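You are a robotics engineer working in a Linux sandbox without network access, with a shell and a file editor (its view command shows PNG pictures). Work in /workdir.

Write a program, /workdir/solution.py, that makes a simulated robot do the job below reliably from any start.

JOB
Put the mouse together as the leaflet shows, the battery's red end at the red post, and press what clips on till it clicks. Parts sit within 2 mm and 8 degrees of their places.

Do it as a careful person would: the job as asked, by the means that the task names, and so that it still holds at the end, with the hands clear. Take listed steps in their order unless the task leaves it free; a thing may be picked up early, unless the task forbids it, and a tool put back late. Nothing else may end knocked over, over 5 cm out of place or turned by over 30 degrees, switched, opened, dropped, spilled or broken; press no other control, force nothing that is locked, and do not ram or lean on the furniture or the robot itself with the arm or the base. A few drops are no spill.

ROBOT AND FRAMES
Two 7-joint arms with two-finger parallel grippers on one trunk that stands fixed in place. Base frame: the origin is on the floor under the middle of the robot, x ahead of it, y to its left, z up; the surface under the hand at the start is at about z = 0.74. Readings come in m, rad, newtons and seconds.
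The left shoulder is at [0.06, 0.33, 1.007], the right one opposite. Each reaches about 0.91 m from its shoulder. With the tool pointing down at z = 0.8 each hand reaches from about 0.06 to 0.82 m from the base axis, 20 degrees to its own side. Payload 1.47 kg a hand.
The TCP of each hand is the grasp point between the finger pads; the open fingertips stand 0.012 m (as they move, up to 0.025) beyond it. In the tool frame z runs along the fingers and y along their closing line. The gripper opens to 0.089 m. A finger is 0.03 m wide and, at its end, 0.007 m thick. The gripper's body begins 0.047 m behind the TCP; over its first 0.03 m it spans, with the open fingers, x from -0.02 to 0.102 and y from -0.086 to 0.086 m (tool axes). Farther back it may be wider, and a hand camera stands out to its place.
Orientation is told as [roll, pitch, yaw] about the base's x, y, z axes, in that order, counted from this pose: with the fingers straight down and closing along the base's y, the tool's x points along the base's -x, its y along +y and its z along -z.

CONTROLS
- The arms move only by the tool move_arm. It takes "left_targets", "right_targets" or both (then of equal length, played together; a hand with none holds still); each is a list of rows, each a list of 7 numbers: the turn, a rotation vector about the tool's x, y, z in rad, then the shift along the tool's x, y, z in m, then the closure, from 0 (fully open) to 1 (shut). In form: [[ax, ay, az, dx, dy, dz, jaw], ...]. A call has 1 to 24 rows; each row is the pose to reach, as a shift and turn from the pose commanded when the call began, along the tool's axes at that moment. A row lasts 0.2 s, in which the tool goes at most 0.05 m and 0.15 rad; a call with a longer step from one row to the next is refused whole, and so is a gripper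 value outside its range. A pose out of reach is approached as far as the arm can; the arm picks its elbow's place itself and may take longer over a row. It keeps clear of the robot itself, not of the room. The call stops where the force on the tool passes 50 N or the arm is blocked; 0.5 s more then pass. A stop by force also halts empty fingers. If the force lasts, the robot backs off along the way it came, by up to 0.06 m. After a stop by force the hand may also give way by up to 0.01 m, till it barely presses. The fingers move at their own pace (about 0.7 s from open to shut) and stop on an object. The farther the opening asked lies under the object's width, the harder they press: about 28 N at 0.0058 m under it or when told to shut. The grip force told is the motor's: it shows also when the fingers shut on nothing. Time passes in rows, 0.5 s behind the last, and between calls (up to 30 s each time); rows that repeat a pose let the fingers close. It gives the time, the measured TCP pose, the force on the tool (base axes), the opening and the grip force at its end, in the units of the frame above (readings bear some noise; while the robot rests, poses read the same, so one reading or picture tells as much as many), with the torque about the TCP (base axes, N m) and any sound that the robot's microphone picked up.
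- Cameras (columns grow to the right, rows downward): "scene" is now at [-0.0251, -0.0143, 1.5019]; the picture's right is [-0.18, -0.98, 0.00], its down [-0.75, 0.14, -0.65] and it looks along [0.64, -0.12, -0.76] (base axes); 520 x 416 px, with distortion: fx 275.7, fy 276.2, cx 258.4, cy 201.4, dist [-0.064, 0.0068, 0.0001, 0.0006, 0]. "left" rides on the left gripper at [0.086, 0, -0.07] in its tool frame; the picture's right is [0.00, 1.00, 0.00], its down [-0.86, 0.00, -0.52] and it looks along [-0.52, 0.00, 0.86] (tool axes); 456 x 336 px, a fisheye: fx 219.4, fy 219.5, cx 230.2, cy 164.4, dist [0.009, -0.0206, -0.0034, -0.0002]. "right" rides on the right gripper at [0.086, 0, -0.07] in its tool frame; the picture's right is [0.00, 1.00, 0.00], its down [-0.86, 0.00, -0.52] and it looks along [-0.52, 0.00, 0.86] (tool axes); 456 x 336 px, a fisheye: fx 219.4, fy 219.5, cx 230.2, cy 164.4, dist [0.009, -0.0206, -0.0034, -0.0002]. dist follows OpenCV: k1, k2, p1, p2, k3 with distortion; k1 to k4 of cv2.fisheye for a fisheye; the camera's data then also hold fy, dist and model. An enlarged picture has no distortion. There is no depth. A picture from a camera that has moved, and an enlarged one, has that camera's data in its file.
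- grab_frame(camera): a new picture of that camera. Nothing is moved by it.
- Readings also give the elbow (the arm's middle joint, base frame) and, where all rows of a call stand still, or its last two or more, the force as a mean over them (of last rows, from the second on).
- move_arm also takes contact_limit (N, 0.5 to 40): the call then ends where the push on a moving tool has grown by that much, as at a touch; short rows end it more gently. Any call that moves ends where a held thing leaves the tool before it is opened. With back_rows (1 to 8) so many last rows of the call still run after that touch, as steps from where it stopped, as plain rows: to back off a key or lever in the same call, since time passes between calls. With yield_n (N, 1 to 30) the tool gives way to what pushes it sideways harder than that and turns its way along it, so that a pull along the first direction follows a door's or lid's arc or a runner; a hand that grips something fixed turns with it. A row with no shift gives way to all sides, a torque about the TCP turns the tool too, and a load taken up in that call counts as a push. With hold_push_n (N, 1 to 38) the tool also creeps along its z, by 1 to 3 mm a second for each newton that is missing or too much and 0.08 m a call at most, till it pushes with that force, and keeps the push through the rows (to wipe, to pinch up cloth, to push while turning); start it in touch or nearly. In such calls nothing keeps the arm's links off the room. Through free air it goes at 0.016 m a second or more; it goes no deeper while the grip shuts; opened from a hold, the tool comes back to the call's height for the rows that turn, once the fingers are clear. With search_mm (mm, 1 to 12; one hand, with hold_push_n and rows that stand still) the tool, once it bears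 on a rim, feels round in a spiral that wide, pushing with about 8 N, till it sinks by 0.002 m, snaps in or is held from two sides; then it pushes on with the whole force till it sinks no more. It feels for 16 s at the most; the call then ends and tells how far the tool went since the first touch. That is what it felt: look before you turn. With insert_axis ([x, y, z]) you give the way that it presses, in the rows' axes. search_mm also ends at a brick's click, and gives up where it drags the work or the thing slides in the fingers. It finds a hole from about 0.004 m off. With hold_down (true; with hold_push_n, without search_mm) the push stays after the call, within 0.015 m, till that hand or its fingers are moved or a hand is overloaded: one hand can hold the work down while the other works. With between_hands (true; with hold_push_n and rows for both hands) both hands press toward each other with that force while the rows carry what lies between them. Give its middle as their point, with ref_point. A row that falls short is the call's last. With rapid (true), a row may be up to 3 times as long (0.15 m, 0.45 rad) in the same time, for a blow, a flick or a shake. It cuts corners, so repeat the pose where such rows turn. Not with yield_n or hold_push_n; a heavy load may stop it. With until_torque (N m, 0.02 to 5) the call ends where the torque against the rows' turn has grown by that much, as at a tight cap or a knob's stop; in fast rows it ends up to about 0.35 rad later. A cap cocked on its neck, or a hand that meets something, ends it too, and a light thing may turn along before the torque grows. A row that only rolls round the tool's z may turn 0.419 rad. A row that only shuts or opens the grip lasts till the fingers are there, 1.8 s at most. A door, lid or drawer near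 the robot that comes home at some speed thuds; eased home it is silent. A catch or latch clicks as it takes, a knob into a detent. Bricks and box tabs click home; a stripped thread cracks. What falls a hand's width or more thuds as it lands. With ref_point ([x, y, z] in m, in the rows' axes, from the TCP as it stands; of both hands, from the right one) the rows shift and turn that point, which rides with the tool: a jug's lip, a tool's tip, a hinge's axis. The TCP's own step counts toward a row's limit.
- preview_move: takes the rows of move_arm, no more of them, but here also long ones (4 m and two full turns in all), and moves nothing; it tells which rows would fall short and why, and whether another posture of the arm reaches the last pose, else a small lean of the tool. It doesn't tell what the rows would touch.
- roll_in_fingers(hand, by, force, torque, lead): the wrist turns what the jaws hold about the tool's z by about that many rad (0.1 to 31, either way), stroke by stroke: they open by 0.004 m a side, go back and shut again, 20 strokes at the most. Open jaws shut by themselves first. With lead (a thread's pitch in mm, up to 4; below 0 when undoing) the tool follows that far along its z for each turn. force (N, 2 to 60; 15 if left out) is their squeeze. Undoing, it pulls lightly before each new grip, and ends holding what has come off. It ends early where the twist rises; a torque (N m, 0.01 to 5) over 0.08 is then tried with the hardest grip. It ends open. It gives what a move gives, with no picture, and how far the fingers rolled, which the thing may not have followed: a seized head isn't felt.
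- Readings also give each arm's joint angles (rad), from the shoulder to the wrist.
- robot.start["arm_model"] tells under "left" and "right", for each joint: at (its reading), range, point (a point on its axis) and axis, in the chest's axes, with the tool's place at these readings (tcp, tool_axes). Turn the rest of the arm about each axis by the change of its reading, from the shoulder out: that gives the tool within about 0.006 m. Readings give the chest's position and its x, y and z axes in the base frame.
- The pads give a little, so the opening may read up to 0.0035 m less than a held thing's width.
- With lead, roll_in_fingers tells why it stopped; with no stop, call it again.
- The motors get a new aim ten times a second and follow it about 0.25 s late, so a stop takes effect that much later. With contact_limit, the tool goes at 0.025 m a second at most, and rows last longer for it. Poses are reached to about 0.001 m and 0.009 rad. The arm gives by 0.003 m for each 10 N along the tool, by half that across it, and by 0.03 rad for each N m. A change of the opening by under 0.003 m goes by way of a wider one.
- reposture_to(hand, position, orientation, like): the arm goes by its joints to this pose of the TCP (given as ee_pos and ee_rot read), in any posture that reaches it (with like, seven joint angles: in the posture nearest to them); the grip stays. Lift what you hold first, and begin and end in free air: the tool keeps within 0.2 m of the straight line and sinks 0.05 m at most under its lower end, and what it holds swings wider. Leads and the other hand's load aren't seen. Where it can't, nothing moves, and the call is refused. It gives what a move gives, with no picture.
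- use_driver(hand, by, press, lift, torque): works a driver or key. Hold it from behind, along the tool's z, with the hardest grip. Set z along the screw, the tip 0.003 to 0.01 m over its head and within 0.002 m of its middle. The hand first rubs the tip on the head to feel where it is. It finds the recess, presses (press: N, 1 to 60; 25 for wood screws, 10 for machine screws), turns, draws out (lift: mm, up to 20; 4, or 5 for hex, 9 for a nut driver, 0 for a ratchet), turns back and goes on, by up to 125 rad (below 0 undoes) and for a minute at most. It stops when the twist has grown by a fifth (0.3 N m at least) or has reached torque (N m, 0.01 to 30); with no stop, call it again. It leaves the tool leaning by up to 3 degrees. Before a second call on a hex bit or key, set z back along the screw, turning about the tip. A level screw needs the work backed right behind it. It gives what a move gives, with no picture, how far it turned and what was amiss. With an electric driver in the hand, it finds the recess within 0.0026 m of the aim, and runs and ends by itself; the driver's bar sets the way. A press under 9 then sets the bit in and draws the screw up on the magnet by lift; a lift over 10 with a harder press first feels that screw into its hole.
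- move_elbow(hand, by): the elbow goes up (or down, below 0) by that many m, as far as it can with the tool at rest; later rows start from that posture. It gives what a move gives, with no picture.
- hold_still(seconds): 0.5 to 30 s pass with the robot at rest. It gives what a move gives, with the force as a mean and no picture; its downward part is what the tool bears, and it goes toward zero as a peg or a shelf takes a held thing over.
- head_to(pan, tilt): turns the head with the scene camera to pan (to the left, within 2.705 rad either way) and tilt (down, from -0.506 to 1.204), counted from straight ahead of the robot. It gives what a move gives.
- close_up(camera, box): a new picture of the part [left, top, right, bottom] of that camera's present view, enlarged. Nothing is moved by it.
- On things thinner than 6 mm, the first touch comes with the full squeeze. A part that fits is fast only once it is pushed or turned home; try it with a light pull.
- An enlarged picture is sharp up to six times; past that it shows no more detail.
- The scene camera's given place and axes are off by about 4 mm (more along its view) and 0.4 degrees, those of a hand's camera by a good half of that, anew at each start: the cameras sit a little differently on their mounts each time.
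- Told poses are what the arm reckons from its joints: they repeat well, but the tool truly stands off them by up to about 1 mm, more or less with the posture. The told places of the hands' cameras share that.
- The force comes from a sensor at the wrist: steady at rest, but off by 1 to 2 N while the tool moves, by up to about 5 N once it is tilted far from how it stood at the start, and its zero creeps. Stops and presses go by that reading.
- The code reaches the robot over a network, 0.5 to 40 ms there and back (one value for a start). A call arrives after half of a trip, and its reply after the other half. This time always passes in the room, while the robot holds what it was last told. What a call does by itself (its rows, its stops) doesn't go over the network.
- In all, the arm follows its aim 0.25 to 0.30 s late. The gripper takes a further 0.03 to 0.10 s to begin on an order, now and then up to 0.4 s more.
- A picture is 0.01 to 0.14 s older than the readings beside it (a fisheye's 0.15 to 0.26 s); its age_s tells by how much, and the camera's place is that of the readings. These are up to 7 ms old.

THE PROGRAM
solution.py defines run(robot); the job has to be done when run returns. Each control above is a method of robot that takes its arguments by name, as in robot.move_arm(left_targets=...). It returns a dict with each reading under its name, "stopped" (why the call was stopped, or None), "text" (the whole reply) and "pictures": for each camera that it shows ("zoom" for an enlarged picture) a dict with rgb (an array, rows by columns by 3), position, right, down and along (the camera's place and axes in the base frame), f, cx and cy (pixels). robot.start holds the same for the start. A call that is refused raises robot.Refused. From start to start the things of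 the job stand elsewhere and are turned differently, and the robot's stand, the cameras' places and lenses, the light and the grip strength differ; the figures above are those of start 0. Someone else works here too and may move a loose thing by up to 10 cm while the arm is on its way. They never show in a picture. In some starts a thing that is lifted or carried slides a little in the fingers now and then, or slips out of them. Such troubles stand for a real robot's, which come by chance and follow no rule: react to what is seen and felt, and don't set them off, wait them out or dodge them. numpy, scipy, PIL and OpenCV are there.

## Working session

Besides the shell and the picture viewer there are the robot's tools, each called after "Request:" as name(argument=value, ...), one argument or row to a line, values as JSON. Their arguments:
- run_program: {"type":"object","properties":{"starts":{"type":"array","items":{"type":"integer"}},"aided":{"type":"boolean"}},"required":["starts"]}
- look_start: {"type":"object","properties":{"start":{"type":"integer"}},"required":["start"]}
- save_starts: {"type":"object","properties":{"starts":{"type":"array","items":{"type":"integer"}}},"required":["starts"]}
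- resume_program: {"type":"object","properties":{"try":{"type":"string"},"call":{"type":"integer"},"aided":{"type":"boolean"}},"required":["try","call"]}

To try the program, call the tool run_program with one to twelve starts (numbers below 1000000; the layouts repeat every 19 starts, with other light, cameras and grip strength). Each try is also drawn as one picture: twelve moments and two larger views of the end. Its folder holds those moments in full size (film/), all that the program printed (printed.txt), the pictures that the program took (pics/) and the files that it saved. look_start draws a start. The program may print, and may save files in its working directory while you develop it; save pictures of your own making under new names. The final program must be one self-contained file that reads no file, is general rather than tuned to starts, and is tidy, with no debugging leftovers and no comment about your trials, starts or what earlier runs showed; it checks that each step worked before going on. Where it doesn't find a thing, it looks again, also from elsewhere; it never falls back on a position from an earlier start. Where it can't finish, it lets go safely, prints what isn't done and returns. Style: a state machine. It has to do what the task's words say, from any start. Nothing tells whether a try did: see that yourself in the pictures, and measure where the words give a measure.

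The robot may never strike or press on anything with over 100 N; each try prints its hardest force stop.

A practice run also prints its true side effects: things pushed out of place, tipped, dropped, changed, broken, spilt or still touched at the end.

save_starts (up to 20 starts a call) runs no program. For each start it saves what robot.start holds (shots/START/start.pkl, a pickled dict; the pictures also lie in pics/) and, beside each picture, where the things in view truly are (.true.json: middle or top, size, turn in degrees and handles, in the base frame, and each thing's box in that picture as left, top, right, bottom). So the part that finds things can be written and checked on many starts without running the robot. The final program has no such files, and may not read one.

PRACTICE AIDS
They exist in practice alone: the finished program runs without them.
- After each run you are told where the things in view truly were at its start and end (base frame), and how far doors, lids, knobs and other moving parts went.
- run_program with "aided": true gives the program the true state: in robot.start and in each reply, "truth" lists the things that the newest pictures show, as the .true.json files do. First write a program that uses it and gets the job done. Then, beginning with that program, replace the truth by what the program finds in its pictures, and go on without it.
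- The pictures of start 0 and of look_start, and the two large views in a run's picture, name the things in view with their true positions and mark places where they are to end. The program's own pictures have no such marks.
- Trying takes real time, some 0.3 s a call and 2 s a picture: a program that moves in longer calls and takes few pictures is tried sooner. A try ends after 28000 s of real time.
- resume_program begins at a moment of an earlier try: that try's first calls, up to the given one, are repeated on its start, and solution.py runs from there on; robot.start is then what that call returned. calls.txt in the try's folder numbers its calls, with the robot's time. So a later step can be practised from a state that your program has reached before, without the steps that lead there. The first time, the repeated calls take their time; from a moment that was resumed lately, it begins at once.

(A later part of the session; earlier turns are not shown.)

```bash
cd /workdir && cat src/c_arm.py src/e_world.py
```

```text
# ---------------------------------------------------------------- arms

FULL_OPENING = 88.7
MOUNT = frame(rot(EY * -31.14 * DEG) @ rot(EZ * 90 * DEG), (85.67, 0, -70.29))
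FINGERS_DOWN = np.diag([1., -1., -1.])
WRIST_BEHIND, WRIST_OFFSET, STRETCH = 247., 76., 648.
EASY_JOINTS = [-3, -3, -3, -3, -2, 0.3, -2.75], [3, 3, 3, 3, 2, 3, 2.75]
PAD_HALF, PAD_SETBACK, PAD_LENGTH = 15., 2., 36.
FINGER = Mesh([prism(oblong(14.8, 19, y=-19.8, corner=2.7), -2.1, 0, pose=ON_EDGE),
               prism(oblong(16, 20.65, y=-20.35, corner=3.3), -7.1, -2.1, pose=ON_EDGE),
               block(-7.5, 7.5, 7.1, 14.3, -60, -10, UNSEEN)])


class Failure(Exception):
    """A step did not work; the state machine decides what to do about it."""


def tip_of(opening):
    """How far the fingertips stand beyond the TCP."""
    return np.sqrt(55 ** 2 - (opening / 2 - 9) ** 2) - 29.7


def both_sides(boxes):
    """Boxes given as (half length in x, from y, to y, from z, to z) and their mirror images, as pairs of corners."""
    return np.array([[(-x, min(side * y0, side * y1), z0), (x, max(side * y0, side * y1), z1)]
                     for x, y0, y1, z0, z1 in boxes for side in (1, -1)])


def finger_boxes(narrow, wide):
    """The room that the fingers' plates and ribs take while they move between two openings."""
    tip, inner, outer = tip_of(np.clip(18, narrow, wide)), narrow / 2, wide / 2
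    return both_sides([(15, inner, outer + 7.1, tip - 42, tip), (15.7, inner + 2, outer + 7.1, tip - 42, tip - 0.7),
                       (7.5, inner + 7, outer + 13.3, tip - 60, tip - 7.7)])


def finger_corners(opening):
    """The points of the fingers that touch a floor first."""
    plate = oblong(15.7, 20, y=-20, corner=3.3)[:10]
    layers = [(plate, 2.1), (plate, 7.1), (oblong(14.3, 0, y=-1.5)[:2], 0), (oblong(7.5, 0, y=-7.7)[:2], 13.3)]
    return np.array([(x, side * (opening / 2 + y), tip_of(opening) + z) for outline, y in layers for x, z in outline for side in (1, -1)])


def hand_boxes(opening):
    """The room that the links, the body, the camera and the wrist take."""
    tip, half = tip_of(opening), opening / 2
    links = both_sides([(9, half, half + 24, tip - 60, tip - 36), (9, half, half + 38, tip - 70, tip - 47)])
    knuckles = 60 + 0.31 * opening
    return np.concatenate([links, [[(-10, -knuckles, -100), (10, knuckles, -36 - 0.2 * opening)],
                                   [(-25, -52, -100), (25, 52, -47)], [(-38, -52, -150), (38, 52, -100)],
                                   [(-56, -16, -118), (0, 16, -80)], [(70, -16, -100), (108, 16, -62)],
                                   [(0, -16, -130), (90, 16, -85)], [(-40, -40, -290), (40, 40, -150)]]])


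def corners_of(boxes):
    return np.concatenate([np.where(choice, boxes[:, 0], boxes[:, 1]) for choice in itertools.product((0, 1), repeat=3)])


def finger_poses(tool, opening):
    return [tool @ turn(EZ, side) @ shift(0, opening / 2, tip_of(opening)) for side in (0, np.pi)]


def tool_axes(heading, lean=(0, 0, 0)):
    """Fingers down with the camera toward the heading, then leant by a rotation vector."""
    return rot(lean) @ rot(EZ * heading) @ FINGERS_DOWN


class Rig:
    """The robot's controls and its latest readings."""

    def __init__(self, robot):
        self.robot, self.readings, self.clicks = robot, dict(robot.start), 0
        self.arms = [Arm(self, 'left'), Arm(self, 'right')]

    def call(self, control, **arguments):
        try:
            reply = getattr(self.robot, control)(**arguments)
        except self.robot.Refused as refusal:
            raise Failure(f'{control} was refused: {refusal}')
        self.readings.update(reply)
        self.clicks += any(sound in str(reply.get('heard')) for sound in ('snap', 'click'))
        return reply


class Arm:
    """One arm: its kinematics, its moves and its gripper."""

    def __init__(self, rig, side):
        self.rig, self.side, self.sign = rig, side, 1 if side == 'left' else -1
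        start = rig.readings
        model, chest = start['arm_model'][side], np.array(start['chest axes']).T
        chest = frame(chest, 1000 * np.array(start['chest position']))
        self.zero, self.limits = np.array(model['at']), np.array(model['range'])
        self.pivots = apply(chest, 1000 * np.array(model['point']))
        self.axes = unit(np.array(model['axis']) @ chest[:3, :3].T)
        tool = Rotation.from_matrix(np.array(model['tool_axes']).T).as_matrix()
        self.tool = chest @ frame(tool, 1000 * np.array(model['tcp']))
        self.shoulder = apply(chest, (60, 330 * self.sign, 0))
        self.lens = start['pictures'][side]
        self.mount, self.bias = MOUNT, np.zeros(3)
        self.aim, self.jaw = self.pose, self.opening

    def reading(self, name):
        return np.array(self.rig.readings[f'{self.side}_{name}'], float)

    @property
    def pose(self):
        axes = Rotation.from_euler('xyz', self.reading('ee_rot')).as_matrix() @ np.diag([-1., 1., -1.])
        return frame(axes, 1000 * self.reading('ee_pos') + self.bias)

    @property
    def opening(self):
        return 1000 * float(self.reading('opening'))

    @property
    def force(self):
        return self.reading('ft_force')

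    def forward(self, joints):
        """For rows of joint angles: the tool's axes and place, and a point on each joint's axis with its direction."""
        turned, place, pivots, axes = np.tile(np.eye(3), (len(joints), 1, 1)), np.zeros((len(joints), 3)), [], []
        for pivot, axis, angle in zip(self.pivots, self.axes, (joints - self.zero).T):
            pivots.append(turned @ pivot + place)
            axes.append(turned @ axis)
            turned = turned @ Rotation.from_rotvec(np.outer(angle, axis)).as_matrix()
            place = pivots[-1] - turned @ pivot
        return turned @ self.tool[:3, :3], turned @ self.tool[:3, 3] + place, np.stack(pivots, 1), np.stack(axes, 1)

    def attitude(self, pose):
        """The tool's lean, and its spin counted from where the camera faces away from the shoulder."""
        lean = turn_between(-EZ, pose[:3, 2])
        x = rot(-lean) @ pose[:3, 0]
        return lean, wrap(np.arctan2(x[1], x[0]) - self.bearing(pose[:3, 3] - WRIST_BEHIND * pose[:3, 2]))

    def bearing(self, point):
        return np.arctan2(point[1] - self.shoulder[1], point[0] - self.shoulder[0])

    def posed(self, position, lean, spin):
        wrist = position + WRIST_BEHIND * rot(lean) @ EZ
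        return frame(tool_axes(self.bearing(wrist) + spin, lean), position)

    def slack(self, pose):
        """How much farther the arm could stretch at this pose."""
        span = pose[:3, 3] - WRIST_BEHIND * pose[:3, 2] - self.shoulder
        along = span @ pose[:3, 2]
        return STRETCH - np.hypot(along, np.sqrt(max(span @ span - along ** 2, 0)) - WRIST_OFFSET)

    def solve(self, poses):
        """Joint angles of the natural, elbow-up posture at each pose, and whether the arm can take it."""
        poses = np.reshape(poses, (-1, 4, 4))
        joints = np.array([[-self.sign * self.bearing(pose[:3, 3] - WRIST_BEHIND * pose[:3, 2]), 0.4, 0, 1.6, 0, 1.2,
                            self.sign * self.attitude(pose)[1]] for pose in poses]).reshape(-1, 7)
        busy, solved = np.array([self.slack(pose) > 2 for pose in poses], bool), np.zeros(len(poses), bool)
        for _ in range(40):
            if not busy.any():
                break
            turned, place, pivots, axes = self.forward(joints[busy])
            twist = Rotation.from_matrix(poses[busy, :3, :3] @ turned.transpose(0, 2, 1)).as_rotvec()
            miss = np.c_[poses[busy, :3, 3] - place, 250 * twist]
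            columns = np.concatenate([np.cross(axes, place[:, None] - pivots), 250 * axes], 2)
            change = (columns @ np.linalg.solve(columns.transpose(0, 2, 1) @ columns + 60 * np.eye(6), miss[..., None]))[..., 0]
            joints[busy] += change * 0.4 / np.maximum(np.abs(change).max(1, keepdims=True), 0.4)
            solved[busy] = np.linalg.norm(miss, axis=1) < 1
            busy &= ~solved
        low, high = np.maximum(self.limits[:, 0] + 0.2, EASY_JOINTS[0]), np.minimum(self.limits[:, 1] - 0.2, EASY_JOINTS[1])
        return joints, solved & ((joints > low) & (joints < high)).all(1)

    def within_reach(self, pose, slack=10):
        """The pose, drawn toward the shoulder as far as is needed to reach it."""
        while self.slack(pose) < slack:
            pose = moved(pose, 3 * unit((self.shoulder - pose[:3, 3]) * [1, 1, 0]))
        return pose

    def boxes(self, pose, opening):
        """The boxes that hold the hand and the last joint but one, in the tool's frame."""
        toward = WRIST_OFFSET * unit(apply(inverse(pose), self.shoulder + 250 * EZ)[:2])
        joint = np.array([*toward, -WRIST_BEHIND])
        return np.concatenate([finger_boxes(opening, opening), hand_boxes(opening), [[joint - 48, joint + 48]]])

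    def run(self, poses, stride=40., rest=0, **options):
        """Go through the poses in straight rows; the reason if the arm was stopped, else None."""
        rows, previous = [], self.aim
        for pose in poses:
            count = max(np.linalg.norm(pose[:3, 3] - previous[:3, 3]) / stride,
                        angle_of(inverse(previous) @ pose) / (0.13 * min(stride / 20, 1)), 1)
            rows += [blend(previous, pose, share) for share in np.linspace(0, 1, int(np.ceil(count)) + 1)[1:]]
            previous = pose
        rows += [previous] * rest
        closure = float(np.clip(1 - self.jaw / FULL_OPENING, 0, 1))
        for first in range(0, len(rows), 24):
            batch = rows[first:first + 24]
            steps = [inverse(self.aim) @ pose for pose in batch]
            targets = [[*map(float, rotvec(step)), *map(float, step[:3, 3] / 1000), closure] for step in steps]
            reply = self.rig.call('move_arm', **{f'{self.side}_targets': targets}, **options)
            self.aim = frame(rot(rotvec(batch[-1])), batch[-1][:3, 3])
            short = np.linalg.norm(self.aim[:3, 3] - self.pose[:3, 3]) > 6 + 0.4 * np.linalg.norm(self.force)
            if reply['stopped'] or short:
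                self.aim = self.pose
                return reply['stopped'] or 'the arm fell short'
        if rest and not options:
            self.aim = blend(self.aim, self.pose, 0.5)  # what is commanded is not told, so it is gauged from the readings
        return None

    def go(self, *poses, **options):
        reason = self.run(poses, **options)
        if reason:
            raise Failure(f'{self.side} arm: {reason}')

    def way(self, start, goal, spin=None):
        """Poses from start to goal that turn the wrist the way round which its last joint allows."""
        (lean0, spin0), (lean1, spin1) = self.attitude(start), self.attitude(goal)
        spin0 = spin0 if spin is None else spin + wrap(spin0 - spin)
        count = 1 + int(max(np.linalg.norm(goal[:3, 3] - start[:3, 3]) / 36,
                            (abs(spin1 - spin0) + np.linalg.norm(lean1 - lean0)) / 0.11))
        return [self.posed(start[:3, 3] + k * (goal[:3, 3] - start[:3, 3]), lean0 + k * (lean1 - lean0),
                           spin0 + k * (spin1 - spin0)) for k in np.arange(1, count + 1) / count]

    @property
    def spin(self):
        return self.sign * self.reading('joint angles')[6]

    def set_jaw(self, opening, rest=1):
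        self.jaw = min(opening, FULL_OPENING)
        self.go(self.aim, rest=rest)

    def settle(self, pose, axes=np.eye(3), within=0.3):
        """Goes to a pose; the joints move in steps, so the aim is varied until the reading is near along the axes."""
        for k, dither in enumerate(all_round(6)):
            if np.linalg.norm(axes @ (self.pose[:3, 3] - pose[:3, 3])) < within + 0.08 * k:
                return
            self.go(moved(pose, 0.3 * dither * (k > 0)), stride=15, rest=2)


# ---------------------------------------------------------------- the table and what lies on it

TABLE = 740.
ROAM = 150.  # how far from the mat a part is looked for


class Thing:
    """A part or a fixture; the pose of a part is None while it is not known where it is."""

    def __init__(self, kind, pose=None):
        self.kind, self.pose = kind, pose
        self.seated, self.absent = False, []  # whether it is part of the mouse, and where it was looked for in vain

    @property
    def middle(self):
        return apply(self.pose, self.kind.mesh.centre)


def inside(points, box, grown=0.):
    x, y = points[..., 0], points[..., 1]
    return (x > box[0] - grown) & (x < box[1] + grown) & (y > box[2] - grown) & (y < box[3] + grown)


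class World:
    """What is known of the table.  The station is the frame of the mouse, with its origin on the mat."""

    def __init__(self, station, leaflet):
        self.station, self.leaflet = station, leaflet
        self.base, self.board = Thing(BASE, station), Thing(PROJECT_BOARD, station)
        self.fixtures = [self.base] + [Thing(kind, station @ pose) for kind, pose in STANDS]
        self.parts = []
        baskets = [block(*box, -MAT_HEIGHT, BASKET_HEIGHT) for box in BASKETS]
        shirts = [block(*np.add(box, (25, -25, 25, -25)), BASKET_HEIGHT, SHIRT_HEIGHT) for box in BASKETS]
        self.furniture = Mesh(baskets + shirts)
        self.furniture_cloud = np.vstack([self.furniture.cloud(6), PROJECT_BOARD.cloud,
                                          apply(leaflet @ LEAFLET_LEAN, LEAFLET.cloud(5))])

    def things(self, but=None):
        return [thing for thing in self.fixtures + self.parts if thing is not but and thing.pose is not None]

    def screens(self, but=None):
        furniture = [(PROJECT_BOARD.mesh, self.board.pose), (self.furniture, self.station), (LEAFLET, self.leaflet_pose)]
        return furniture + [(thing.kind.mesh, thing.pose) for thing in self.things(but)]

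    @property
    def leaflet_pose(self):
        return self.station @ self.leaflet @ LEAFLET_LEAN

    def obstacles(self, about, but=None, fine=0., far=400.):
        """Points on the things and the furniture round a place; within the fine distance they lie close together."""
        clouds = [apply(self.station, self.furniture_cloud)]
        for thing in self.things(but):
            clouds.append(apply(thing.pose, thing.kind.sparse))
            if np.linalg.norm(thing.middle - about) < fine + thing.kind.mesh.radius:
                points = apply(thing.pose, thing.kind.cloud)
                clouds.append(points[np.linalg.norm(points - about, axis=1) < fine])
        points = np.vstack(clouds)
        return points[np.linalg.norm(points - about, axis=1) < far]

    def room(self, pose, boxes, points):
        """How far some boxes, given in the frame of a pose, stay from the points and from the furniture under them."""
        corners = apply(pose, corners_of(boxes))
        least = (corners[:, 2] - self.ground(corners)).min()
        local = apply(inverse(pose), points[points[:, 2] > corners[:, 2].min() - least])
        local = local[((local > boxes[:, 0].min(0) - least) & (local < boxes[:, 1].max(0) + least)).all(1)]
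        for low, high in boxes:
            least = min(least, np.linalg.norm(np.maximum(np.maximum(low - local, local - high), 0), axis=1).min(initial=least))
        return least

    def correct(self, change):
        self.station = change @ self.station
        for thing in [self.board, *self.things()]:
            thing.pose = change @ thing.pose

    def shift_mouse(self, change):
        for thing in self.things():
            if thing is self.base or thing.seated:
                thing.pose = change @ thing.pose

    def neighbours(self, part, within):
        """The loose parts that come so near to a part, the nearest first."""
        tree = cKDTree(apply(part.pose, part.kind.sparse))
        gaps = {other: tree.query(apply(other.pose, other.kind.sparse))[0].min()
                for other in self.parts if other is not part and other.pose is not None and not other.seated}
        return sorted((other for other in gaps if gaps[other] < within), key=gaps.get)

    def floor(self, points):
        """The height of the mat or the table under the points."""
        return self.station[2, 3] - MAT_HEIGHT * ~inside(apply(inverse(self.station), points), MAT)

    def ground(self, points):
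        """The height of the furniture under the points: mat, table, baskets and leaflet."""
        local = apply(inverse(self.station), points)
        height = -MAT_HEIGHT * ~inside(local, MAT)
        for basket in BASKETS:
            height = np.where(inside(local, basket, -25), SHIRT_HEIGHT, np.where(inside(local, basket), BASKET_HEIGHT, height))
        local = apply(inverse(self.leaflet), local)
        slope = np.minimum(local[..., 1] * np.tan(LEAFLET_SLOPE), LEAFLET_LENGTH * np.sin(LEAFLET_SLOPE)) - MAT_HEIGHT + 3
        behind = inside(local, (-LEAFLET_WIDTH / 2, LEAFLET_WIDTH / 2, 0, LEAFLET_LENGTH))
        return self.station[2, 3] + np.where(behind, slope, height)

    def gap_under(self, kind, pose):
        points = apply(pose, kind.sparse)
        return (points[:, 2] - self.floor(points)).min()

    def laid(self, kind, view, pixel, attitude):
        """The poses in which a part, seen at a pixel, rests on the mat or the table."""
        height = self.station[2, 3] - ((kind.mesh.hull - kind.mesh.centre) @ attitude[2]).min()
        poses = [frame(attitude, view.on_level(pixel, height - lower) - attitude @ kind.mesh.centre)
                 for lower in np.arange(MAT_HEIGHT + 1)]
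        gaps = np.abs([self.gap_under(kind, pose) for pose in poses])
        return [pose for pose, gap in zip(poses, gaps) if gap < gaps.min() + 0.1]

    def clashes(self, part, pose):
        """Whether a part at this pose would be well inside of the furniture or of another thing."""
        points = apply(pose, part.kind.sparse)
        if (self.ground(points) > points[:, 2] + 4).mean() > 0.2:
            return True
        for thing in self.things(part):
            if np.linalg.norm(thing.middle - points.mean(0)) < thing.kind.mesh.radius + part.kind.mesh.radius:
                if (thing.kind.depth(apply(inverse(thing.pose), points)) > -1).mean() > 0.5:
                    return True
        return False

    def open_ground(self, view, part):
        """A mask of where a picture shows the mat or the table round it, and none of the other things."""
        pixels = np.mgrid[:view.size[0]:4, :view.size[1]:4].T + 1.5
        level = self.station[2, 3]
        free = inside(apply(inverse(self.station), view.on_level(pixels, level)), MAT, ROAM)
        for height in (0, BASKET_HEIGHT - 1):
            free &= self.ground(view.on_level(pixels, level + height)) < level + max(height, 25)
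        mask = cv2.resize(free.astype('f4'), tuple(view.size), interpolation=cv2.INTER_NEAREST)
        for thing in self.things(part):
            if view.within(view.pixels(thing.middle), -200):
                outline = cv2.convexHull(view.pixels(apply(thing.pose, thing.kind.mesh.hull)).astype('i4'))
                cv2.polylines(cv2.fillPoly(mask, [outline], 0), [outline], True, 0, 3)
        return mask

    def guesses(self, part, views, pixels, downs, keep=8):
        """Poses of a part that is seen near one of these pixels of the first view, the likeliest first."""
        kind, view, screens = part.kind, views[0], self.screens(part)
        turns = attitudes(kind, downs)
        found = sorted((entry for pixel in pixels for entry in match(
            kind, view, pixel, self.floor(view.on_level(pixel, self.station[2, 3])), turns)[:8 * keep]), key=lambda e: -e[0])
        poses = []
        for _, attitude, pixel in found:
            if len(poses) < keep:
                poses += [pose for pose in self.laid(kind, view, pixel, attitude)
                          if not any(kind.alike(pose, other) for other in poses) and not self.clashes(part, pose)]
        return ranked(self.refined(kind, pose, views, screens) for pose in poses)

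    def search(self, part, views, pixels, enough, known=()):
        """Guesses of a part's pose: first as it would rest on the flat and, if none is good enough, turned any way."""
        guesses = [self.refined(part.kind, pose, views, self.screens(part)) for pose in known]
        guesses = ranked(guesses + self.guesses(part, views, pixels, part.kind.downs))
        if not guesses or guesses[0].score < enough:
            guesses = ranked(guesses + self.guesses(part, views, pixels, all_round(70), keep=16))
        return self.polished(part, views, guesses) if guesses and (len(views) > 1 or guesses[0].score < 2.5) else guesses

    def rested(self, part, pose, views):
        """The pose, squared up if the part rests flat on one of its sides."""
        kind, screens = part.kind, self.screens(part)
        pose = fit(kind.mesh, kind.levelled(pose), views, (1, 1, 1, 0.05, 0.05, 0.05), (4, 3, 3), screens, kind.paints)
        tilt = min((turn_between(pose[:3, :3] @ same[:3, :3] @ down, -EZ) for same in kind.symmetries for down in kind.downs),
                   key=np.linalg.norm)
        if np.linalg.norm(tilt) * kind.mesh.radius > 0.7:
            return pose
        pose = twisted(pose, tilt, apply(pose, kind.mesh.centre))
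        return fit(kind.mesh, pose, views, (1, 1, 1, 1e-4, 1e-4, 0.05), (3, 3), screens, kind.paints)

    def polished(self, part, views, guesses):
        """The guesses with those that come of nudging the best one or turning it by quarter turns."""
        kind, screens, view = part.kind, self.screens(part), views[0]
        for variants in (quarter_turns, nudges, nudges):
            best, poses = guesses[0], []
            for pose in variants(kind, best.pose):
                if len(views) == 1:
                    middle = apply(pose, kind.mesh.centre)
                    pose = min(self.laid(kind, view, view.pixels(middle), pose[:3, :3]),
                               key=lambda laid: np.linalg.norm(laid[:3, 3] - pose[:3, 3]))
                poses.append(pose)
            guesses = ranked([*guesses, *(self.refined(kind, pose, views, screens) for pose in poses)])
            if variants is nudges and guesses[0].score < best.score + 0.2:
                break
        return guesses

    @staticmethod
    def refined(kind, pose, views, screens):
        blur = kind.mesh.radius * views[0].scale(apply(pose, kind.mesh.centre)) / COARSE_RADIUS
        reaches = [int(max(3, k * blur)) for k in (4, 3, 2, 1, 0)]
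        play = (3, 3, 0.5 if len(views) == 1 else 3, 0.1, 0.1, 0.3)
        return judge(kind, fit(kind.mesh, pose, views, play, reaches, screens, kind.paints), views, screens)


def ranked(guesses):
    return sorted(guesses, key=lambda guess: -guess.score)


def quarter_turns(kind, pose):
    """The other poses in which a part fills nearly the same box."""
    size, poses = np.ptp(kind.mesh.hull, axis=0), [pose]
    for matrix in Rotation.create_group('O').as_matrix():
        other = pose @ twisted(np.eye(4), rotvec(matrix), kind.mesh.centre)
        if np.abs(np.log(np.abs(matrix) @ size / size)).max() < 0.5 and not any(kind.alike(other, known) for known in poses):
            poses.append(other)
    return poses[1:]


def nudges(kind, pose):
    size, middle = np.ptp(kind.mesh.hull, axis=0), apply(pose, kind.mesh.centre)
    return [other for k, axis in enumerate(pose[:3, :3].T) for way in (1, -1)
            for other in (moved(pose, way * axis * (1 + size[k] / 6)), twisted(pose, way * axis * 0.3, middle))]


def board_in(view):
    """The station as the outline of the green mat tells it, or None."""
    mask = cv2.morphologyEx(mat_pixels(view.rgb).astype('u1'), cv2.MORPH_OPEN, np.ones((3, 3)))
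    contours = cv2.findContours(mask, cv2.RETR_EXTERNAL, cv2.CHAIN_APPROX_NONE)[0]
    for contour in sorted(contours, key=cv2.contourArea, reverse=True)[:3]:
        rim = view.on_level(contour[:, 0], TABLE + MAT_HEIGHT)
        middle, (length, width), angle = cv2.minAreaRect(rim[:, :2].astype('f4'))
        if length < width:
            length, width, angle = width, length, angle + 90
        if abs(length - MAT[1] + MAT[0]) < 40 and abs(width - MAT[3] + MAT[2]) < 40:
            stations = [shift(*middle, TABLE + MAT_HEIGHT) @ turn(EZ, (angle + way) * DEG) @ shift(y=-(MAT[2] + MAT[3]) / 2)
                        for way in (0, 180)]
            dark = [sampled(view.paint('black'), view.pixels(apply(station, BASE.sparse))[None]).mean() for station in stations]
            filled = cv2.fillPoly(np.zeros_like(view.rgb), [cv2.convexHull(contour)], (99, 99, 99))
            station = fit(Mesh([block(*MAT, -0.5, 0)]), stations[np.argmax(dark)], [View(filled, view.focal, view.centre, view.pose)],
                          play=(20, 20, 20, 0.01, 0.01, 0.05), reaches=(16, 10, 5), wobble=0.01)
            return fit(STATION, station, [view], play=(5, 5, 5, 0.01, 0.01, 0.01), reaches=(4, 4, 3, 3), wobble=0.01)
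    return None


def leaflet_in(view, station):
    """Where the foot of the leaflet stands, in the station's frame."""
    maps = view.edge_maps()
    places = np.array(list(itertools.product(np.arange(-220, 220, 2.), np.arange(MAT[3], 230, 1.5), [0])))
    best = -1, None
    for yaw in np.arange(-8, 8.1, 0.7) * DEG:
        pose = station @ shift(y=160) @ turn(EZ, yaw) @ LEAFLET_LEAN
        points, tangents, _ = LEAFLET.outline(apply(inverse(pose), view.eye), 30 / view.focal)
        points, tangents = points[points[:, 1] < 70], tangents[points[:, 1] < 70]
        normals = view.project(pose, points, tangents)[1]
        pixels = view.pixels(apply(pose, points) + (places[:, None] - [0, 160, 0]) @ station[:3, :3].T)
        x, y = np.clip(np.round(pixels).astype(int), 0, view.size - 1).transpose(2, 0, 1)
        scores = (maps[sixteenths(normals) % 8, y, x] * view.within(pixels)).sum(1)
        if scores.max() > best[0]:
            best = scores.max(), shift(*places[scores.argmax()]) @ turn(EZ, yaw)
    return best[1]
```

```bash
cd /workdir && cat src/g_planner.py src/h_hands.py
```

```text
# ---------------------------------------------------------------- planning the grips

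OFFSETS = np.arange(-22., 22.5)  # of the fingers, sideways from the middle of what they pinch
DEPTHS = np.arange(0, 13, 0.5)  # of the fingers, beyond the least that holds
LEAST_OVERLAP = 1.7
# Room kept round the fingers, how far each stands off the part while open, and what it costs to have no more.
MARGINS = ((2.5, 3., 0.), (1.6, 2., 0.3), (1., 1.4, 0.8), (0.6, 1., 1.6), (0.25, 0.7, 3.), (-0.3, 0.5, 6.))
HAND_MARGIN = 4.
TRANSFER_COST = 3.
STEEPEST_LEAN = 65 * DEG

Grip = collections.namedtuple('Grip', 'pose width costs')
Stance = collections.namedtuple('Stance', 'site pose grip costs margins reach')
Transfer = collections.namedtuple('Transfer', 'arm held width source target site gaps cost')


class Site:
    """A place for a part: the poses in which it can be let go there and is taken again, each with a cost.

    The site is on a support.  A part starts into it at the entry height over its pose at rest.
    """

    def __init__(self, arrivals=(), departures=(), rest=None, support=None, entry=0.):
        self.arrivals, self.departures, self.rest, self.support, self.entry = arrivals, departures, rest, support, entry


def depth_limits(points, boxes, margin):
    """For each offset, how far the boxes can go along z before a point comes within the margin of them."""
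    limits = np.full(len(OFFSETS), np.inf)
    x, y, z = points.T
    for low, high in boxes:
        middle, half = (low[0] + high[0]) / 2, (high[0] - low[0]) / 2 + margin
        near = (y > low[1] - margin) & (y < high[1] + margin) & (z < high[2] + margin + DEPTHS[-1])
        near &= np.abs(x - middle) < half + OFFSETS[-1]
        if near.any():
            lowest = np.full(2001, np.inf)
            np.minimum.at(lowest, np.round((x[near] - middle) * 10).astype(int) + 1000, z[near])
            lowest = minimum_filter1d(lowest, 2 * int(half * 10) + 1)
            limits = np.minimum(limits, lowest[(OFFSETS * 10).astype(int) + 1000] - high[2] - margin)
    return limits


@functools.cache
def grips_of(kind):
    """For each way to pinch a part and each direction to come from: what each offset and depth of the fingers costs."""
    grips, symmetries = [], np.array(kind.symmetries)[:, :3, :3]
    for (axis, faces), angle, side in itertools.product(kind.pinches, np.arange(36) * 10 * DEG, (1, -1)):
        along = rot(axis * angle) @ unit(np.cross(axis, EX if abs(axis[2]) > 0.9 else np.cross(axis, EZ)))
        pose = frame(np.c_[np.cross(side * axis, along), side * axis, along], np.mean([face.mean(0) for face in faces], 0))
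        local = [apply(inverse(pose), face) for face in faces]
        width = abs(local[0][:, 1].mean() - local[1][:, 1].mean())
        if any(abs(grip.width - width) < 0.01 and np.abs(symmetries @ grip.pose[:3, :3] - pose[:3, :3]).max((1, 2)).min() < 0.01
               for grip in grips):
            continue
        pad_end = max(face[:, 2].min() for face in local) + LEAST_OVERLAP + DEPTHS
        overlaps = [np.minimum(PAD_HALF - np.abs(face[:, 0] - OFFSETS[:, None, None]),
                               np.minimum(pad_end[:, None] - face[:, 2], face[:, 2] - pad_end[:, None] + PAD_LENGTH))
                    for face in local]
        overlap = np.minimum(*(face.max(2) for face in overlaps))
        covered = np.mean([np.clip(face / 2, 0, 1).mean(2) for face in overlaps], 0)
        costs = 2.5 * np.exp(LEAST_OVERLAP - overlap) + 1.5 * (1 - covered) + 0.02 * np.abs(OFFSETS[:, None])
        pose = pose @ shift(z=pad_end[0] + PAD_SETBACK - tip_of(width))
        own, boxes = apply(inverse(pose), kind.cloud), hand_boxes(width)
        beside = np.concatenate([finger_boxes(width, width + 6), boxes[:4]])
        limits = np.minimum(depth_limits(own[np.abs(own[:, 1]) > width / 2 + 0.8], beside, 0.7), depth_limits(own, boxes[4:], 3))
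        costs[(overlap < LEAST_OVERLAP - 0.01) | (DEPTHS > limits[:, None])] = np.inf
        if np.isfinite(costs).any():
            grips.append(Grip(pose, width, costs))
    return grips


class Planner:
    """Finds the cheapest chain of transfers that brings a part from where it lies to a site."""

    def __init__(self, world, arms):
        self.world, self.arms = world, arms

    def floor_limits(self, tool, corners):
        """For each offset, how far some corners can go along the tool before they are on the mat or the table."""
        corners = apply(tool, corners)
        corners = corners[np.argsort(corners[:, 2])[:40]] + OFFSETS[:, None, None] * tool[:3, 0]
        to_mat = (self.world.station[2, 3] - corners[..., 2:]) / tool[2, 2]
        return ((self.world.floor(corners + to_mat * tool[:3, 2]) - corners[..., 2]) / tool[2, 2]).min(1)

    def clearance_costs(self, tool, grip, points):
        """What each offset and depth costs among the points, and which of the margins it leaves."""
        costs, margins = np.full(grip.costs.shape, np.inf), np.zeros(grip.costs.shape, int)
        over_floor = (DEPTHS - self.floor_limits(tool, finger_corners(grip.width))[:, None]) * tool[2, 2]
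        allowed = np.isfinite(grip.costs) & (over_floor > -0.4)
        if allowed.any():
            local, boxes = apply(inverse(tool), points), hand_boxes(grip.width + 4)
            limits = np.minimum(depth_limits(local, boxes, HAND_MARGIN),
                                self.floor_limits(tool, corners_of(boxes)) + HAND_MARGIN / tool[2, 2])
            allowed &= DEPTHS <= limits[:, None]
            local = local[(np.abs(local) < [42, grip.width / 2 + 20, 45]).all(1)]
            for k, (margin, gap, cost) in enumerate(MARGINS):
                if allowed.any():
                    limits = depth_limits(local, finger_boxes(grip.width - 0.6, grip.width + 2 * gap), margin)
                    free = allowed & (DEPTHS <= limits[:, None])
                    costs[free], margins[free] = cost + 0.7 * np.exp(-over_floor[free] / 0.7), k
                    allowed &= ~free
        return costs, margins

    def stances(self, part, site, poses):
        """All the ways in which a hand can have a part in one of these poses, given with their costs."""
        kind, grips, options = part.kind, grips_of(part.kind), []
        for (pose, cost), same in itertools.product(poses, kind.symmetries):
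            pose = kind.levelled(pose) @ same
            for k, grip in enumerate(grips):
                tool = pose @ grip.pose
                if -tool[2, 2] > np.cos(STEEPEST_LEAN) and tool[2, 0] > -0.68 and abs(tool[2, 1]) < 0.55:
                    options.append((pose, cost, k, tool))
        if not options:
            return []
        reach = np.transpose([self.reach_costs(arm, [tool @ shift(z=4) for *_, tool in options]) for arm in self.arms])
        points = self.world.obstacles(apply(poses[0][0], kind.mesh.centre), part, kind.mesh.radius + 42, 330)
        found = []
        for (pose, cost, k, tool), arm_costs in zip(options, reach):
            if np.isfinite(arm_costs).any():
                costs, margins = self.clearance_costs(tool, grips[k], points)
                if np.isfinite(costs).any():
                    lean = np.arccos(min(-tool[2, 2], 1)) / (40 * DEG)
                    found.append(Stance(site, pose, k, costs + cost + 0.6 * lean ** 2 + 3 * abs(tool[2, 1]), margins, arm_costs))
        return found

    @staticmethod
    def reach_costs(arm, poses):
        joints, reached = arm.solve(poses)
        slack = np.array([arm.slack(pose) for pose in poses])
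        strain = 1.5 * np.exp(-np.maximum(slack, 0) / 15) + 0.03 * joints[:, 6] ** 2 + 0.2 * joints[:, 4] ** 2
        return np.where(reached & (slack > 5), strain, np.inf)

    def cheapest(self, kind, departures, arrivals, onward):
        """For each site that a part leaves, its cheapest transfers, where going on from a site costs so much."""
        grips, ends, found = grips_of(kind), collections.defaultdict(list), collections.defaultdict(list)
        for stance in arrivals:
            if stance.site in onward:
                ends[stance.grip].append(stance)
        for k, stances in ends.items():
            for a, arm in enumerate(self.arms):
                totals = np.array([stance.costs + stance.reach[a] + onward[stance.site] for stance in stances])
                which, least = totals.argmin(0), totals.min(0) + grips[k].costs + TRANSFER_COST
                for start in departures.get(k, ()):
                    costs = least + start.costs + start.reach[a]
                    cell = np.unravel_index(costs.argmin(), costs.shape)
                    if np.isfinite(costs[cell]):
                        end = stances[which[cell]]
                        found[start.site].append(Transfer(
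                            arm, grips[k].pose @ shift(OFFSETS[cell[0]], 0, DEPTHS[cell[1]]), grips[k].width, start.pose,
                            end.pose, end.site, [MARGINS[stance.margins[cell]][1] for stance in (start, end)], costs[cell]))
        return {site: sorted(transfers, key=lambda transfer: transfer.cost) for site, transfers in found.items()}

    def transfers(self, part, goals):
        """The first transfers of the chains that take a part to one of the goals, the cheapest chain first."""
        kind, here = part.kind, Site()
        departures, onward = collections.defaultdict(list), {goal: 0. for goal in goals}
        for stance in self.stances(part, here, [(part.pose, 0.)]):
            departures[stance.grip].append(stance)
        if not departures:
            return []
        arrivals = [stance for goal in goals for stance in self.stances(part, goal, goal.arrivals)]
        found = self.cheapest(kind, departures, arrivals, onward)
        least = min(((stance.costs + grips_of(kind)[stance.grip].costs).min() + stance.reach.min() for stance in arrivals), default=0)
        for rounds, sites in enumerate((self.open_sites, self.rim_sites), 2):
            if here in found and found[here][0].cost < least + rounds * (TRANSFER_COST + 1.5):
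                break
            for site in sites(part):
                stances = self.stances(part, site, site.arrivals)
                arrivals += stances
                for stance in self.stances(part, site, site.departures) if site.departures else stances:
                    departures[stance.grip].append(stance)
            for _ in range(5):
                found = self.cheapest(kind, departures, arrivals, onward)
                onward.update({site: transfers[0].cost for site, transfers in found.items() if site is not here})
        return found.get(here, [])

    def clear_spots(self, part, rows, count):
        """Free places on the mat, on some rows along it, that are handy for both arms."""
        world = self.world
        grid = apply(world.station, list(itertools.product(np.arange(-240, 241, 10), rows, [0])))
        free = cKDTree(np.vstack([apply(thing.pose, thing.kind.sparse) for thing in world.things(part)])).query(grid)[0]
        merit = np.minimum(free, part.kind.mesh.radius + 45) - 0.15 * np.max(
            [np.linalg.norm(grid - arm.shoulder, axis=1) for arm in self.arms], 0)
        spots = []
        for _ in range(count):
            spots.append(grid[merit.argmax()])
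            merit[np.linalg.norm(grid - spots[-1], axis=1) < 100] = -np.inf
        return spots

    def on_mat(self, kind, spot, down, yaw):
        attitude = self.world.station[:3, :3] @ rot(EZ * yaw) @ rot(turn_between(down, -EZ))
        middle = spot - ((kind.mesh.hull - kind.mesh.centre) @ attitude[2]).min() * EZ
        return frame(attitude, middle - attitude @ kind.mesh.centre)

    def fits(self, part, pose):
        """Whether a part in this pose keeps clear of the other things."""
        points = np.vstack([apply(thing.pose, thing.kind.sparse) for thing in self.world.things(part)])
        return part.kind.depth(apply(inverse(pose), points[np.linalg.norm(points - pose[:3, 3], axis=1) < 90])).max(initial=-9) < -4

    def open_sites(self, part):
        """Sites within the mat at which a part can be set down to be taken again."""
        kind = part.kind
        for spot, laying in itertools.product(self.clear_spots(part, np.arange(-135, 61, 10), 2), kind.layings):
            for yaw in np.arange(12 // kind.folds_about(laying.down)) * 30 * DEG:
                pose, rest = (self.on_mat(kind, spot, side, yaw) for side in (laying.down, laying.rest))
                if self.fits(part, pose):
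                    yield Site([(pose, laying.cost)], [(rest, 0.)] if laying.cost else (), rest)

    def rim_sites(self, part):
        """Such sites at the mat's near rim."""
        kind, world = part.kind, self.world
        for spot, laying in itertools.product(self.clear_spots(part, [MAT[2] + 5], 3), kind.layings):
            for ledge in laying.ledges:
                rim = np.cross(ledge, laying.down)
                along = rot(turn_between(laying.down, -EZ)) @ rim
                pose = self.on_mat(kind, spot, laying.down, -np.arctan2(along[1], along[0]))
                points = apply(inverse(world.station) @ pose, kind.mesh.hull)
                pose = moved(pose, (MAT[2] + laying.margin - points[points[:, 2] < 1, 1].min()) * world.station[:3, 1])
                if self.fits(part, pose):
                    yield Site([(moved(pose, lift * EZ), 0.5 + 0.7 * lift) for lift in (0, 1, 2)], [(pose, 0.)], pose, world.board)


# ---------------------------------------------------------------- taking and placing

SQUEEZE = 6.5  # how far under a part's width the fingers are told to shut
HOVER = 30.
GIVE = 0.3  # of the arm, in millimetres to the newton

Load = collections.namedtuple('Load', 'arm part held width source')


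class Hands:
    """Takes parts, carries them, lets them go and presses on them."""

    def __init__(self, rig, pilot, eyes):
        self.rig, self.pilot, self.eyes, self.load = rig, pilot, eyes, None

    @property
    def holding(self):
        return self.load is not None and abs(self.load.arm.opening - self.load.width) < 2.5

    def sight(self, arm, thing, pose, play, axes=np.eye(3), point=None, half=None):
        """Corrects a pose that is nearly known by one picture from where the hand is."""
        kind, screens = thing.kind, self.pilot.world.screens(thing)
        point = apply(pose, kind.mesh.centre) if point is None else point
        view = self.eyes.hand_view(arm, point, half or kind.mesh.radius + 10)
        near, far = (judge(kind, fit(kind.mesh, pose, [view], play, reaches, screens, kind.paints, axes), [view], screens)
                     for reaches in ((6, 4, 3, 3), (20, 14, 10, 6, 4, 3, 3)))
        return far if far.score > near.score + 0.3 else near

    def take(self, part, transfer):
        arm, kind, world = transfer.arm, part.kind, self.pilot.world
        goal = transfer.source @ transfer.held
        standoff = max(tip_of(transfer.width) - apply(inverse(transfer.held), kind.mesh.hull)[:, 2].min(), 5) + 3
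        arm.jaw = transfer.width + 2 * transfer.gaps[0]
        self.pilot.travel(arm, arm.within_reach(moved(goal @ shift(z=-standoff - HOVER / 2), HOVER / 2 * EZ), 4), rest=5)
        seen = self.sight(arm, part, transfer.source, (1, 1, 0.2, 0.003, 0.003, 0.03))
        if seen.score < 0:
            raise Failure(f'the {kind.name} is not where it was seen')
        part.pose, goal = seen.pose, seen.pose @ transfer.held
        arm.go(goal @ shift(z=-standoff - 2), stride=8, rest=2)
        for _ in range(3):
            if not arm.run([goal], stride=2.5, rest=1, contact_limit=4.) or (inverse(arm.pose) @ goal)[2, 3] < 1.5:
                break
            arm.go(arm.aim @ shift(z=-3), rest=2)
        else:
            raise Failure(f'the fingers met something on their way to the {kind.name}')
        corners = apply(goal, finger_corners(transfer.width))
        if (corners[:, 2] - world.floor(corners)).min() < 0.6:
            arm.run([moved(goal, -1.2 * EZ)], stride=0.6, contact_limit=2.)
        else:
            arm.settle(goal, within=0.45)
        arm.jaw = max(transfer.width - SQUEEZE, 0)
        stopped = arm.run([arm.aim], rest=2)
        if stopped or not transfer.width - 3.5 < arm.opening < transfer.width + 1.5:
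            raise Failure(f'the fingers shut to {arm.opening:.1f} mm on the {kind.name}, not to {transfer.width:.1f} mm')
        slip = (inverse(goal) @ arm.pose)[:3, 3]
        self.load, part.pose = Load(arm, part, transfer.held @ shift(slip[0], 0, slip[2]), arm.opening, part.pose), None
        arm.go(moved(arm.aim, 8 * EZ), stride=4)
        arm.go(arm.within_reach(moved(arm.aim, HOVER * EZ), 4), stride=15)

    def hover(self, target, entry):
        arm, part, held = self.load[:3]
        hull = apply(inverse(held), part.kind.mesh.hull)
        self.pilot.travel(arm, arm.within_reach(moved(target @ held, (entry + HOVER) * EZ), 4), [(hull.min(0), hull.max(0))], 5)
        if not self.holding:
            raise Failure(f'the {part.kind.name} has slipped out of the fingers')

    def carry(self, target, site):
        """Brings the load over its target and looks at both; the target as it then appears."""
        (arm, part, held), world = self.load[:3], self.pilot.world
        self.hover(target, site.entry)
        seen = self.sight(arm, part, arm.pose @ inverse(held), (0.4, 0.2, 0.6, 0.01, 0.05, 0.01), arm.pose[:3, :3])
        if seen.score < 0:
            raise Failure(f'the {part.kind.name} does not sit in the fingers as it should')
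        self.load = self.load._replace(held=inverse(seen.pose) @ arm.pose)
        if site.support is None:
            return target
        part.pose = seen.pose
        support = self.sight(arm, site.support, site.support.pose, (0.7, 0.7, 0.2, 1e-3, 1e-3, 0.004),
                             point=apply(target, part.kind.mesh.centre), half=40)
        part.pose, change = None, support.pose @ inverse(site.support.pose)
        if site.support is not world.board:
            world.shift_mouse(change)
        return change @ target

    def lower(self, target, lift, entry):
        """Lowers the load on to a target that is so far above its rest, feeling for the way in; how high it stays."""
        arm, _, held = self.load[:3]
        goal, aside = target @ held, np.zeros(3)
        arm.go(moved(goal, (max(entry - lift, 0) + 3) * EZ), stride=8, rest=2)
        free = arm.force
        for k in range(7):
            arm.run([moved(goal, aside - 0.8 * (lift < 0.5) * EZ)], stride=1, rest=2, contact_limit=4. + min(k, 3))
            left, push = arm.pose[2, 3] - goal[2, 3], arm.force - free
            if left < 0.9 or not self.holding or k and left + lift < entry - 1.5:
                break
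            if np.linalg.norm(push[:2]) > 0.3 * max(push[2], 2):
                aside += 0.5 * unit(push * [1, 1, 0])
            elif left + lift > entry - 1.5:
                aside = rot(EZ * 2.4 * k) @ EX * (0.6 + 0.15 * k)
                arm.go(moved(goal, aside + (left + 1.5) * EZ), rest=1)
        return left

    def push(self, arm, bottom, forces):
        """Pushes down toward a height, each time harder, until something clicks."""
        clicks, start = self.rig.clicks, arm.aim
        for force in forces:
            if self.rig.clicks == clicks:
                arm.run([moved(start, (bottom - start[2, 3] - GIVE * force) * EZ)], stride=1, contact_limit=float(force))

    def release(self, gap):
        """Opens the fingers a little and draws them back."""
        arm, part, held, width, _ = self.load
        part.pose, self.load = arm.pose @ inverse(held), None
        arm.set_jaw(width + 0.5 + 2 * gap, rest=3)
        self.withdraw(arm)

    @staticmethod
    def withdraw(arm):
        start = arm.aim
        arm.go(start @ shift(z=-10), stride=4)
        arm.go(arm.within_reach(moved(start @ shift(z=-HOVER), HOVER / 2 * EZ), 4), stride=12)

    def put_back(self):
        """Returns the load to where it was taken from."""
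        arm, source = self.load.arm, self.load.source
        arm.go(arm.within_reach(moved(arm.aim, 15 * EZ), 4), stride=4)
        self.hover(source, 0)
        arm.go(moved(source @ self.load.held, 10 * EZ), stride=8)
        arm.run([source @ self.load.held], stride=1, rest=1, contact_limit=3.)
        self.release(1.5)

    def press(self, part, seat, spot, forces):
        """Presses a part into its seat with shut fingers, whose tips are to be over the spot's frame."""
        def top(pose):
            points = apply(inverse(spot) @ pose, part.kind.cloud)
            return points[(np.abs(points[:, :2]) < [13, 7.1]).all(1), 2].max(initial=0)

        poses = [spot @ frame(tool_axes(heading), (0, 0, top(seat) + tip_of(0))) for heading in (0, np.pi)]
        costs = np.array([Planner.reach_costs(arm, poses) + 0.5 * (arm is not self.pilot.out) for arm in self.rig.arms])
        a, k = np.unravel_index(costs.argmin(), costs.shape)
        arm, goal, high = self.rig.arms[a], poses[k], max(top(part.pose) - top(seat), 0)
        arm.jaw = 0
        self.pilot.travel(arm, moved(goal, HOVER * EZ), rest=2)
        arm.go(moved(goal, (high + 3) * EZ), stride=10, rest=2)
        self.push(arm, goal[2, 3] - 1, forces)
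        self.withdraw(arm)
```

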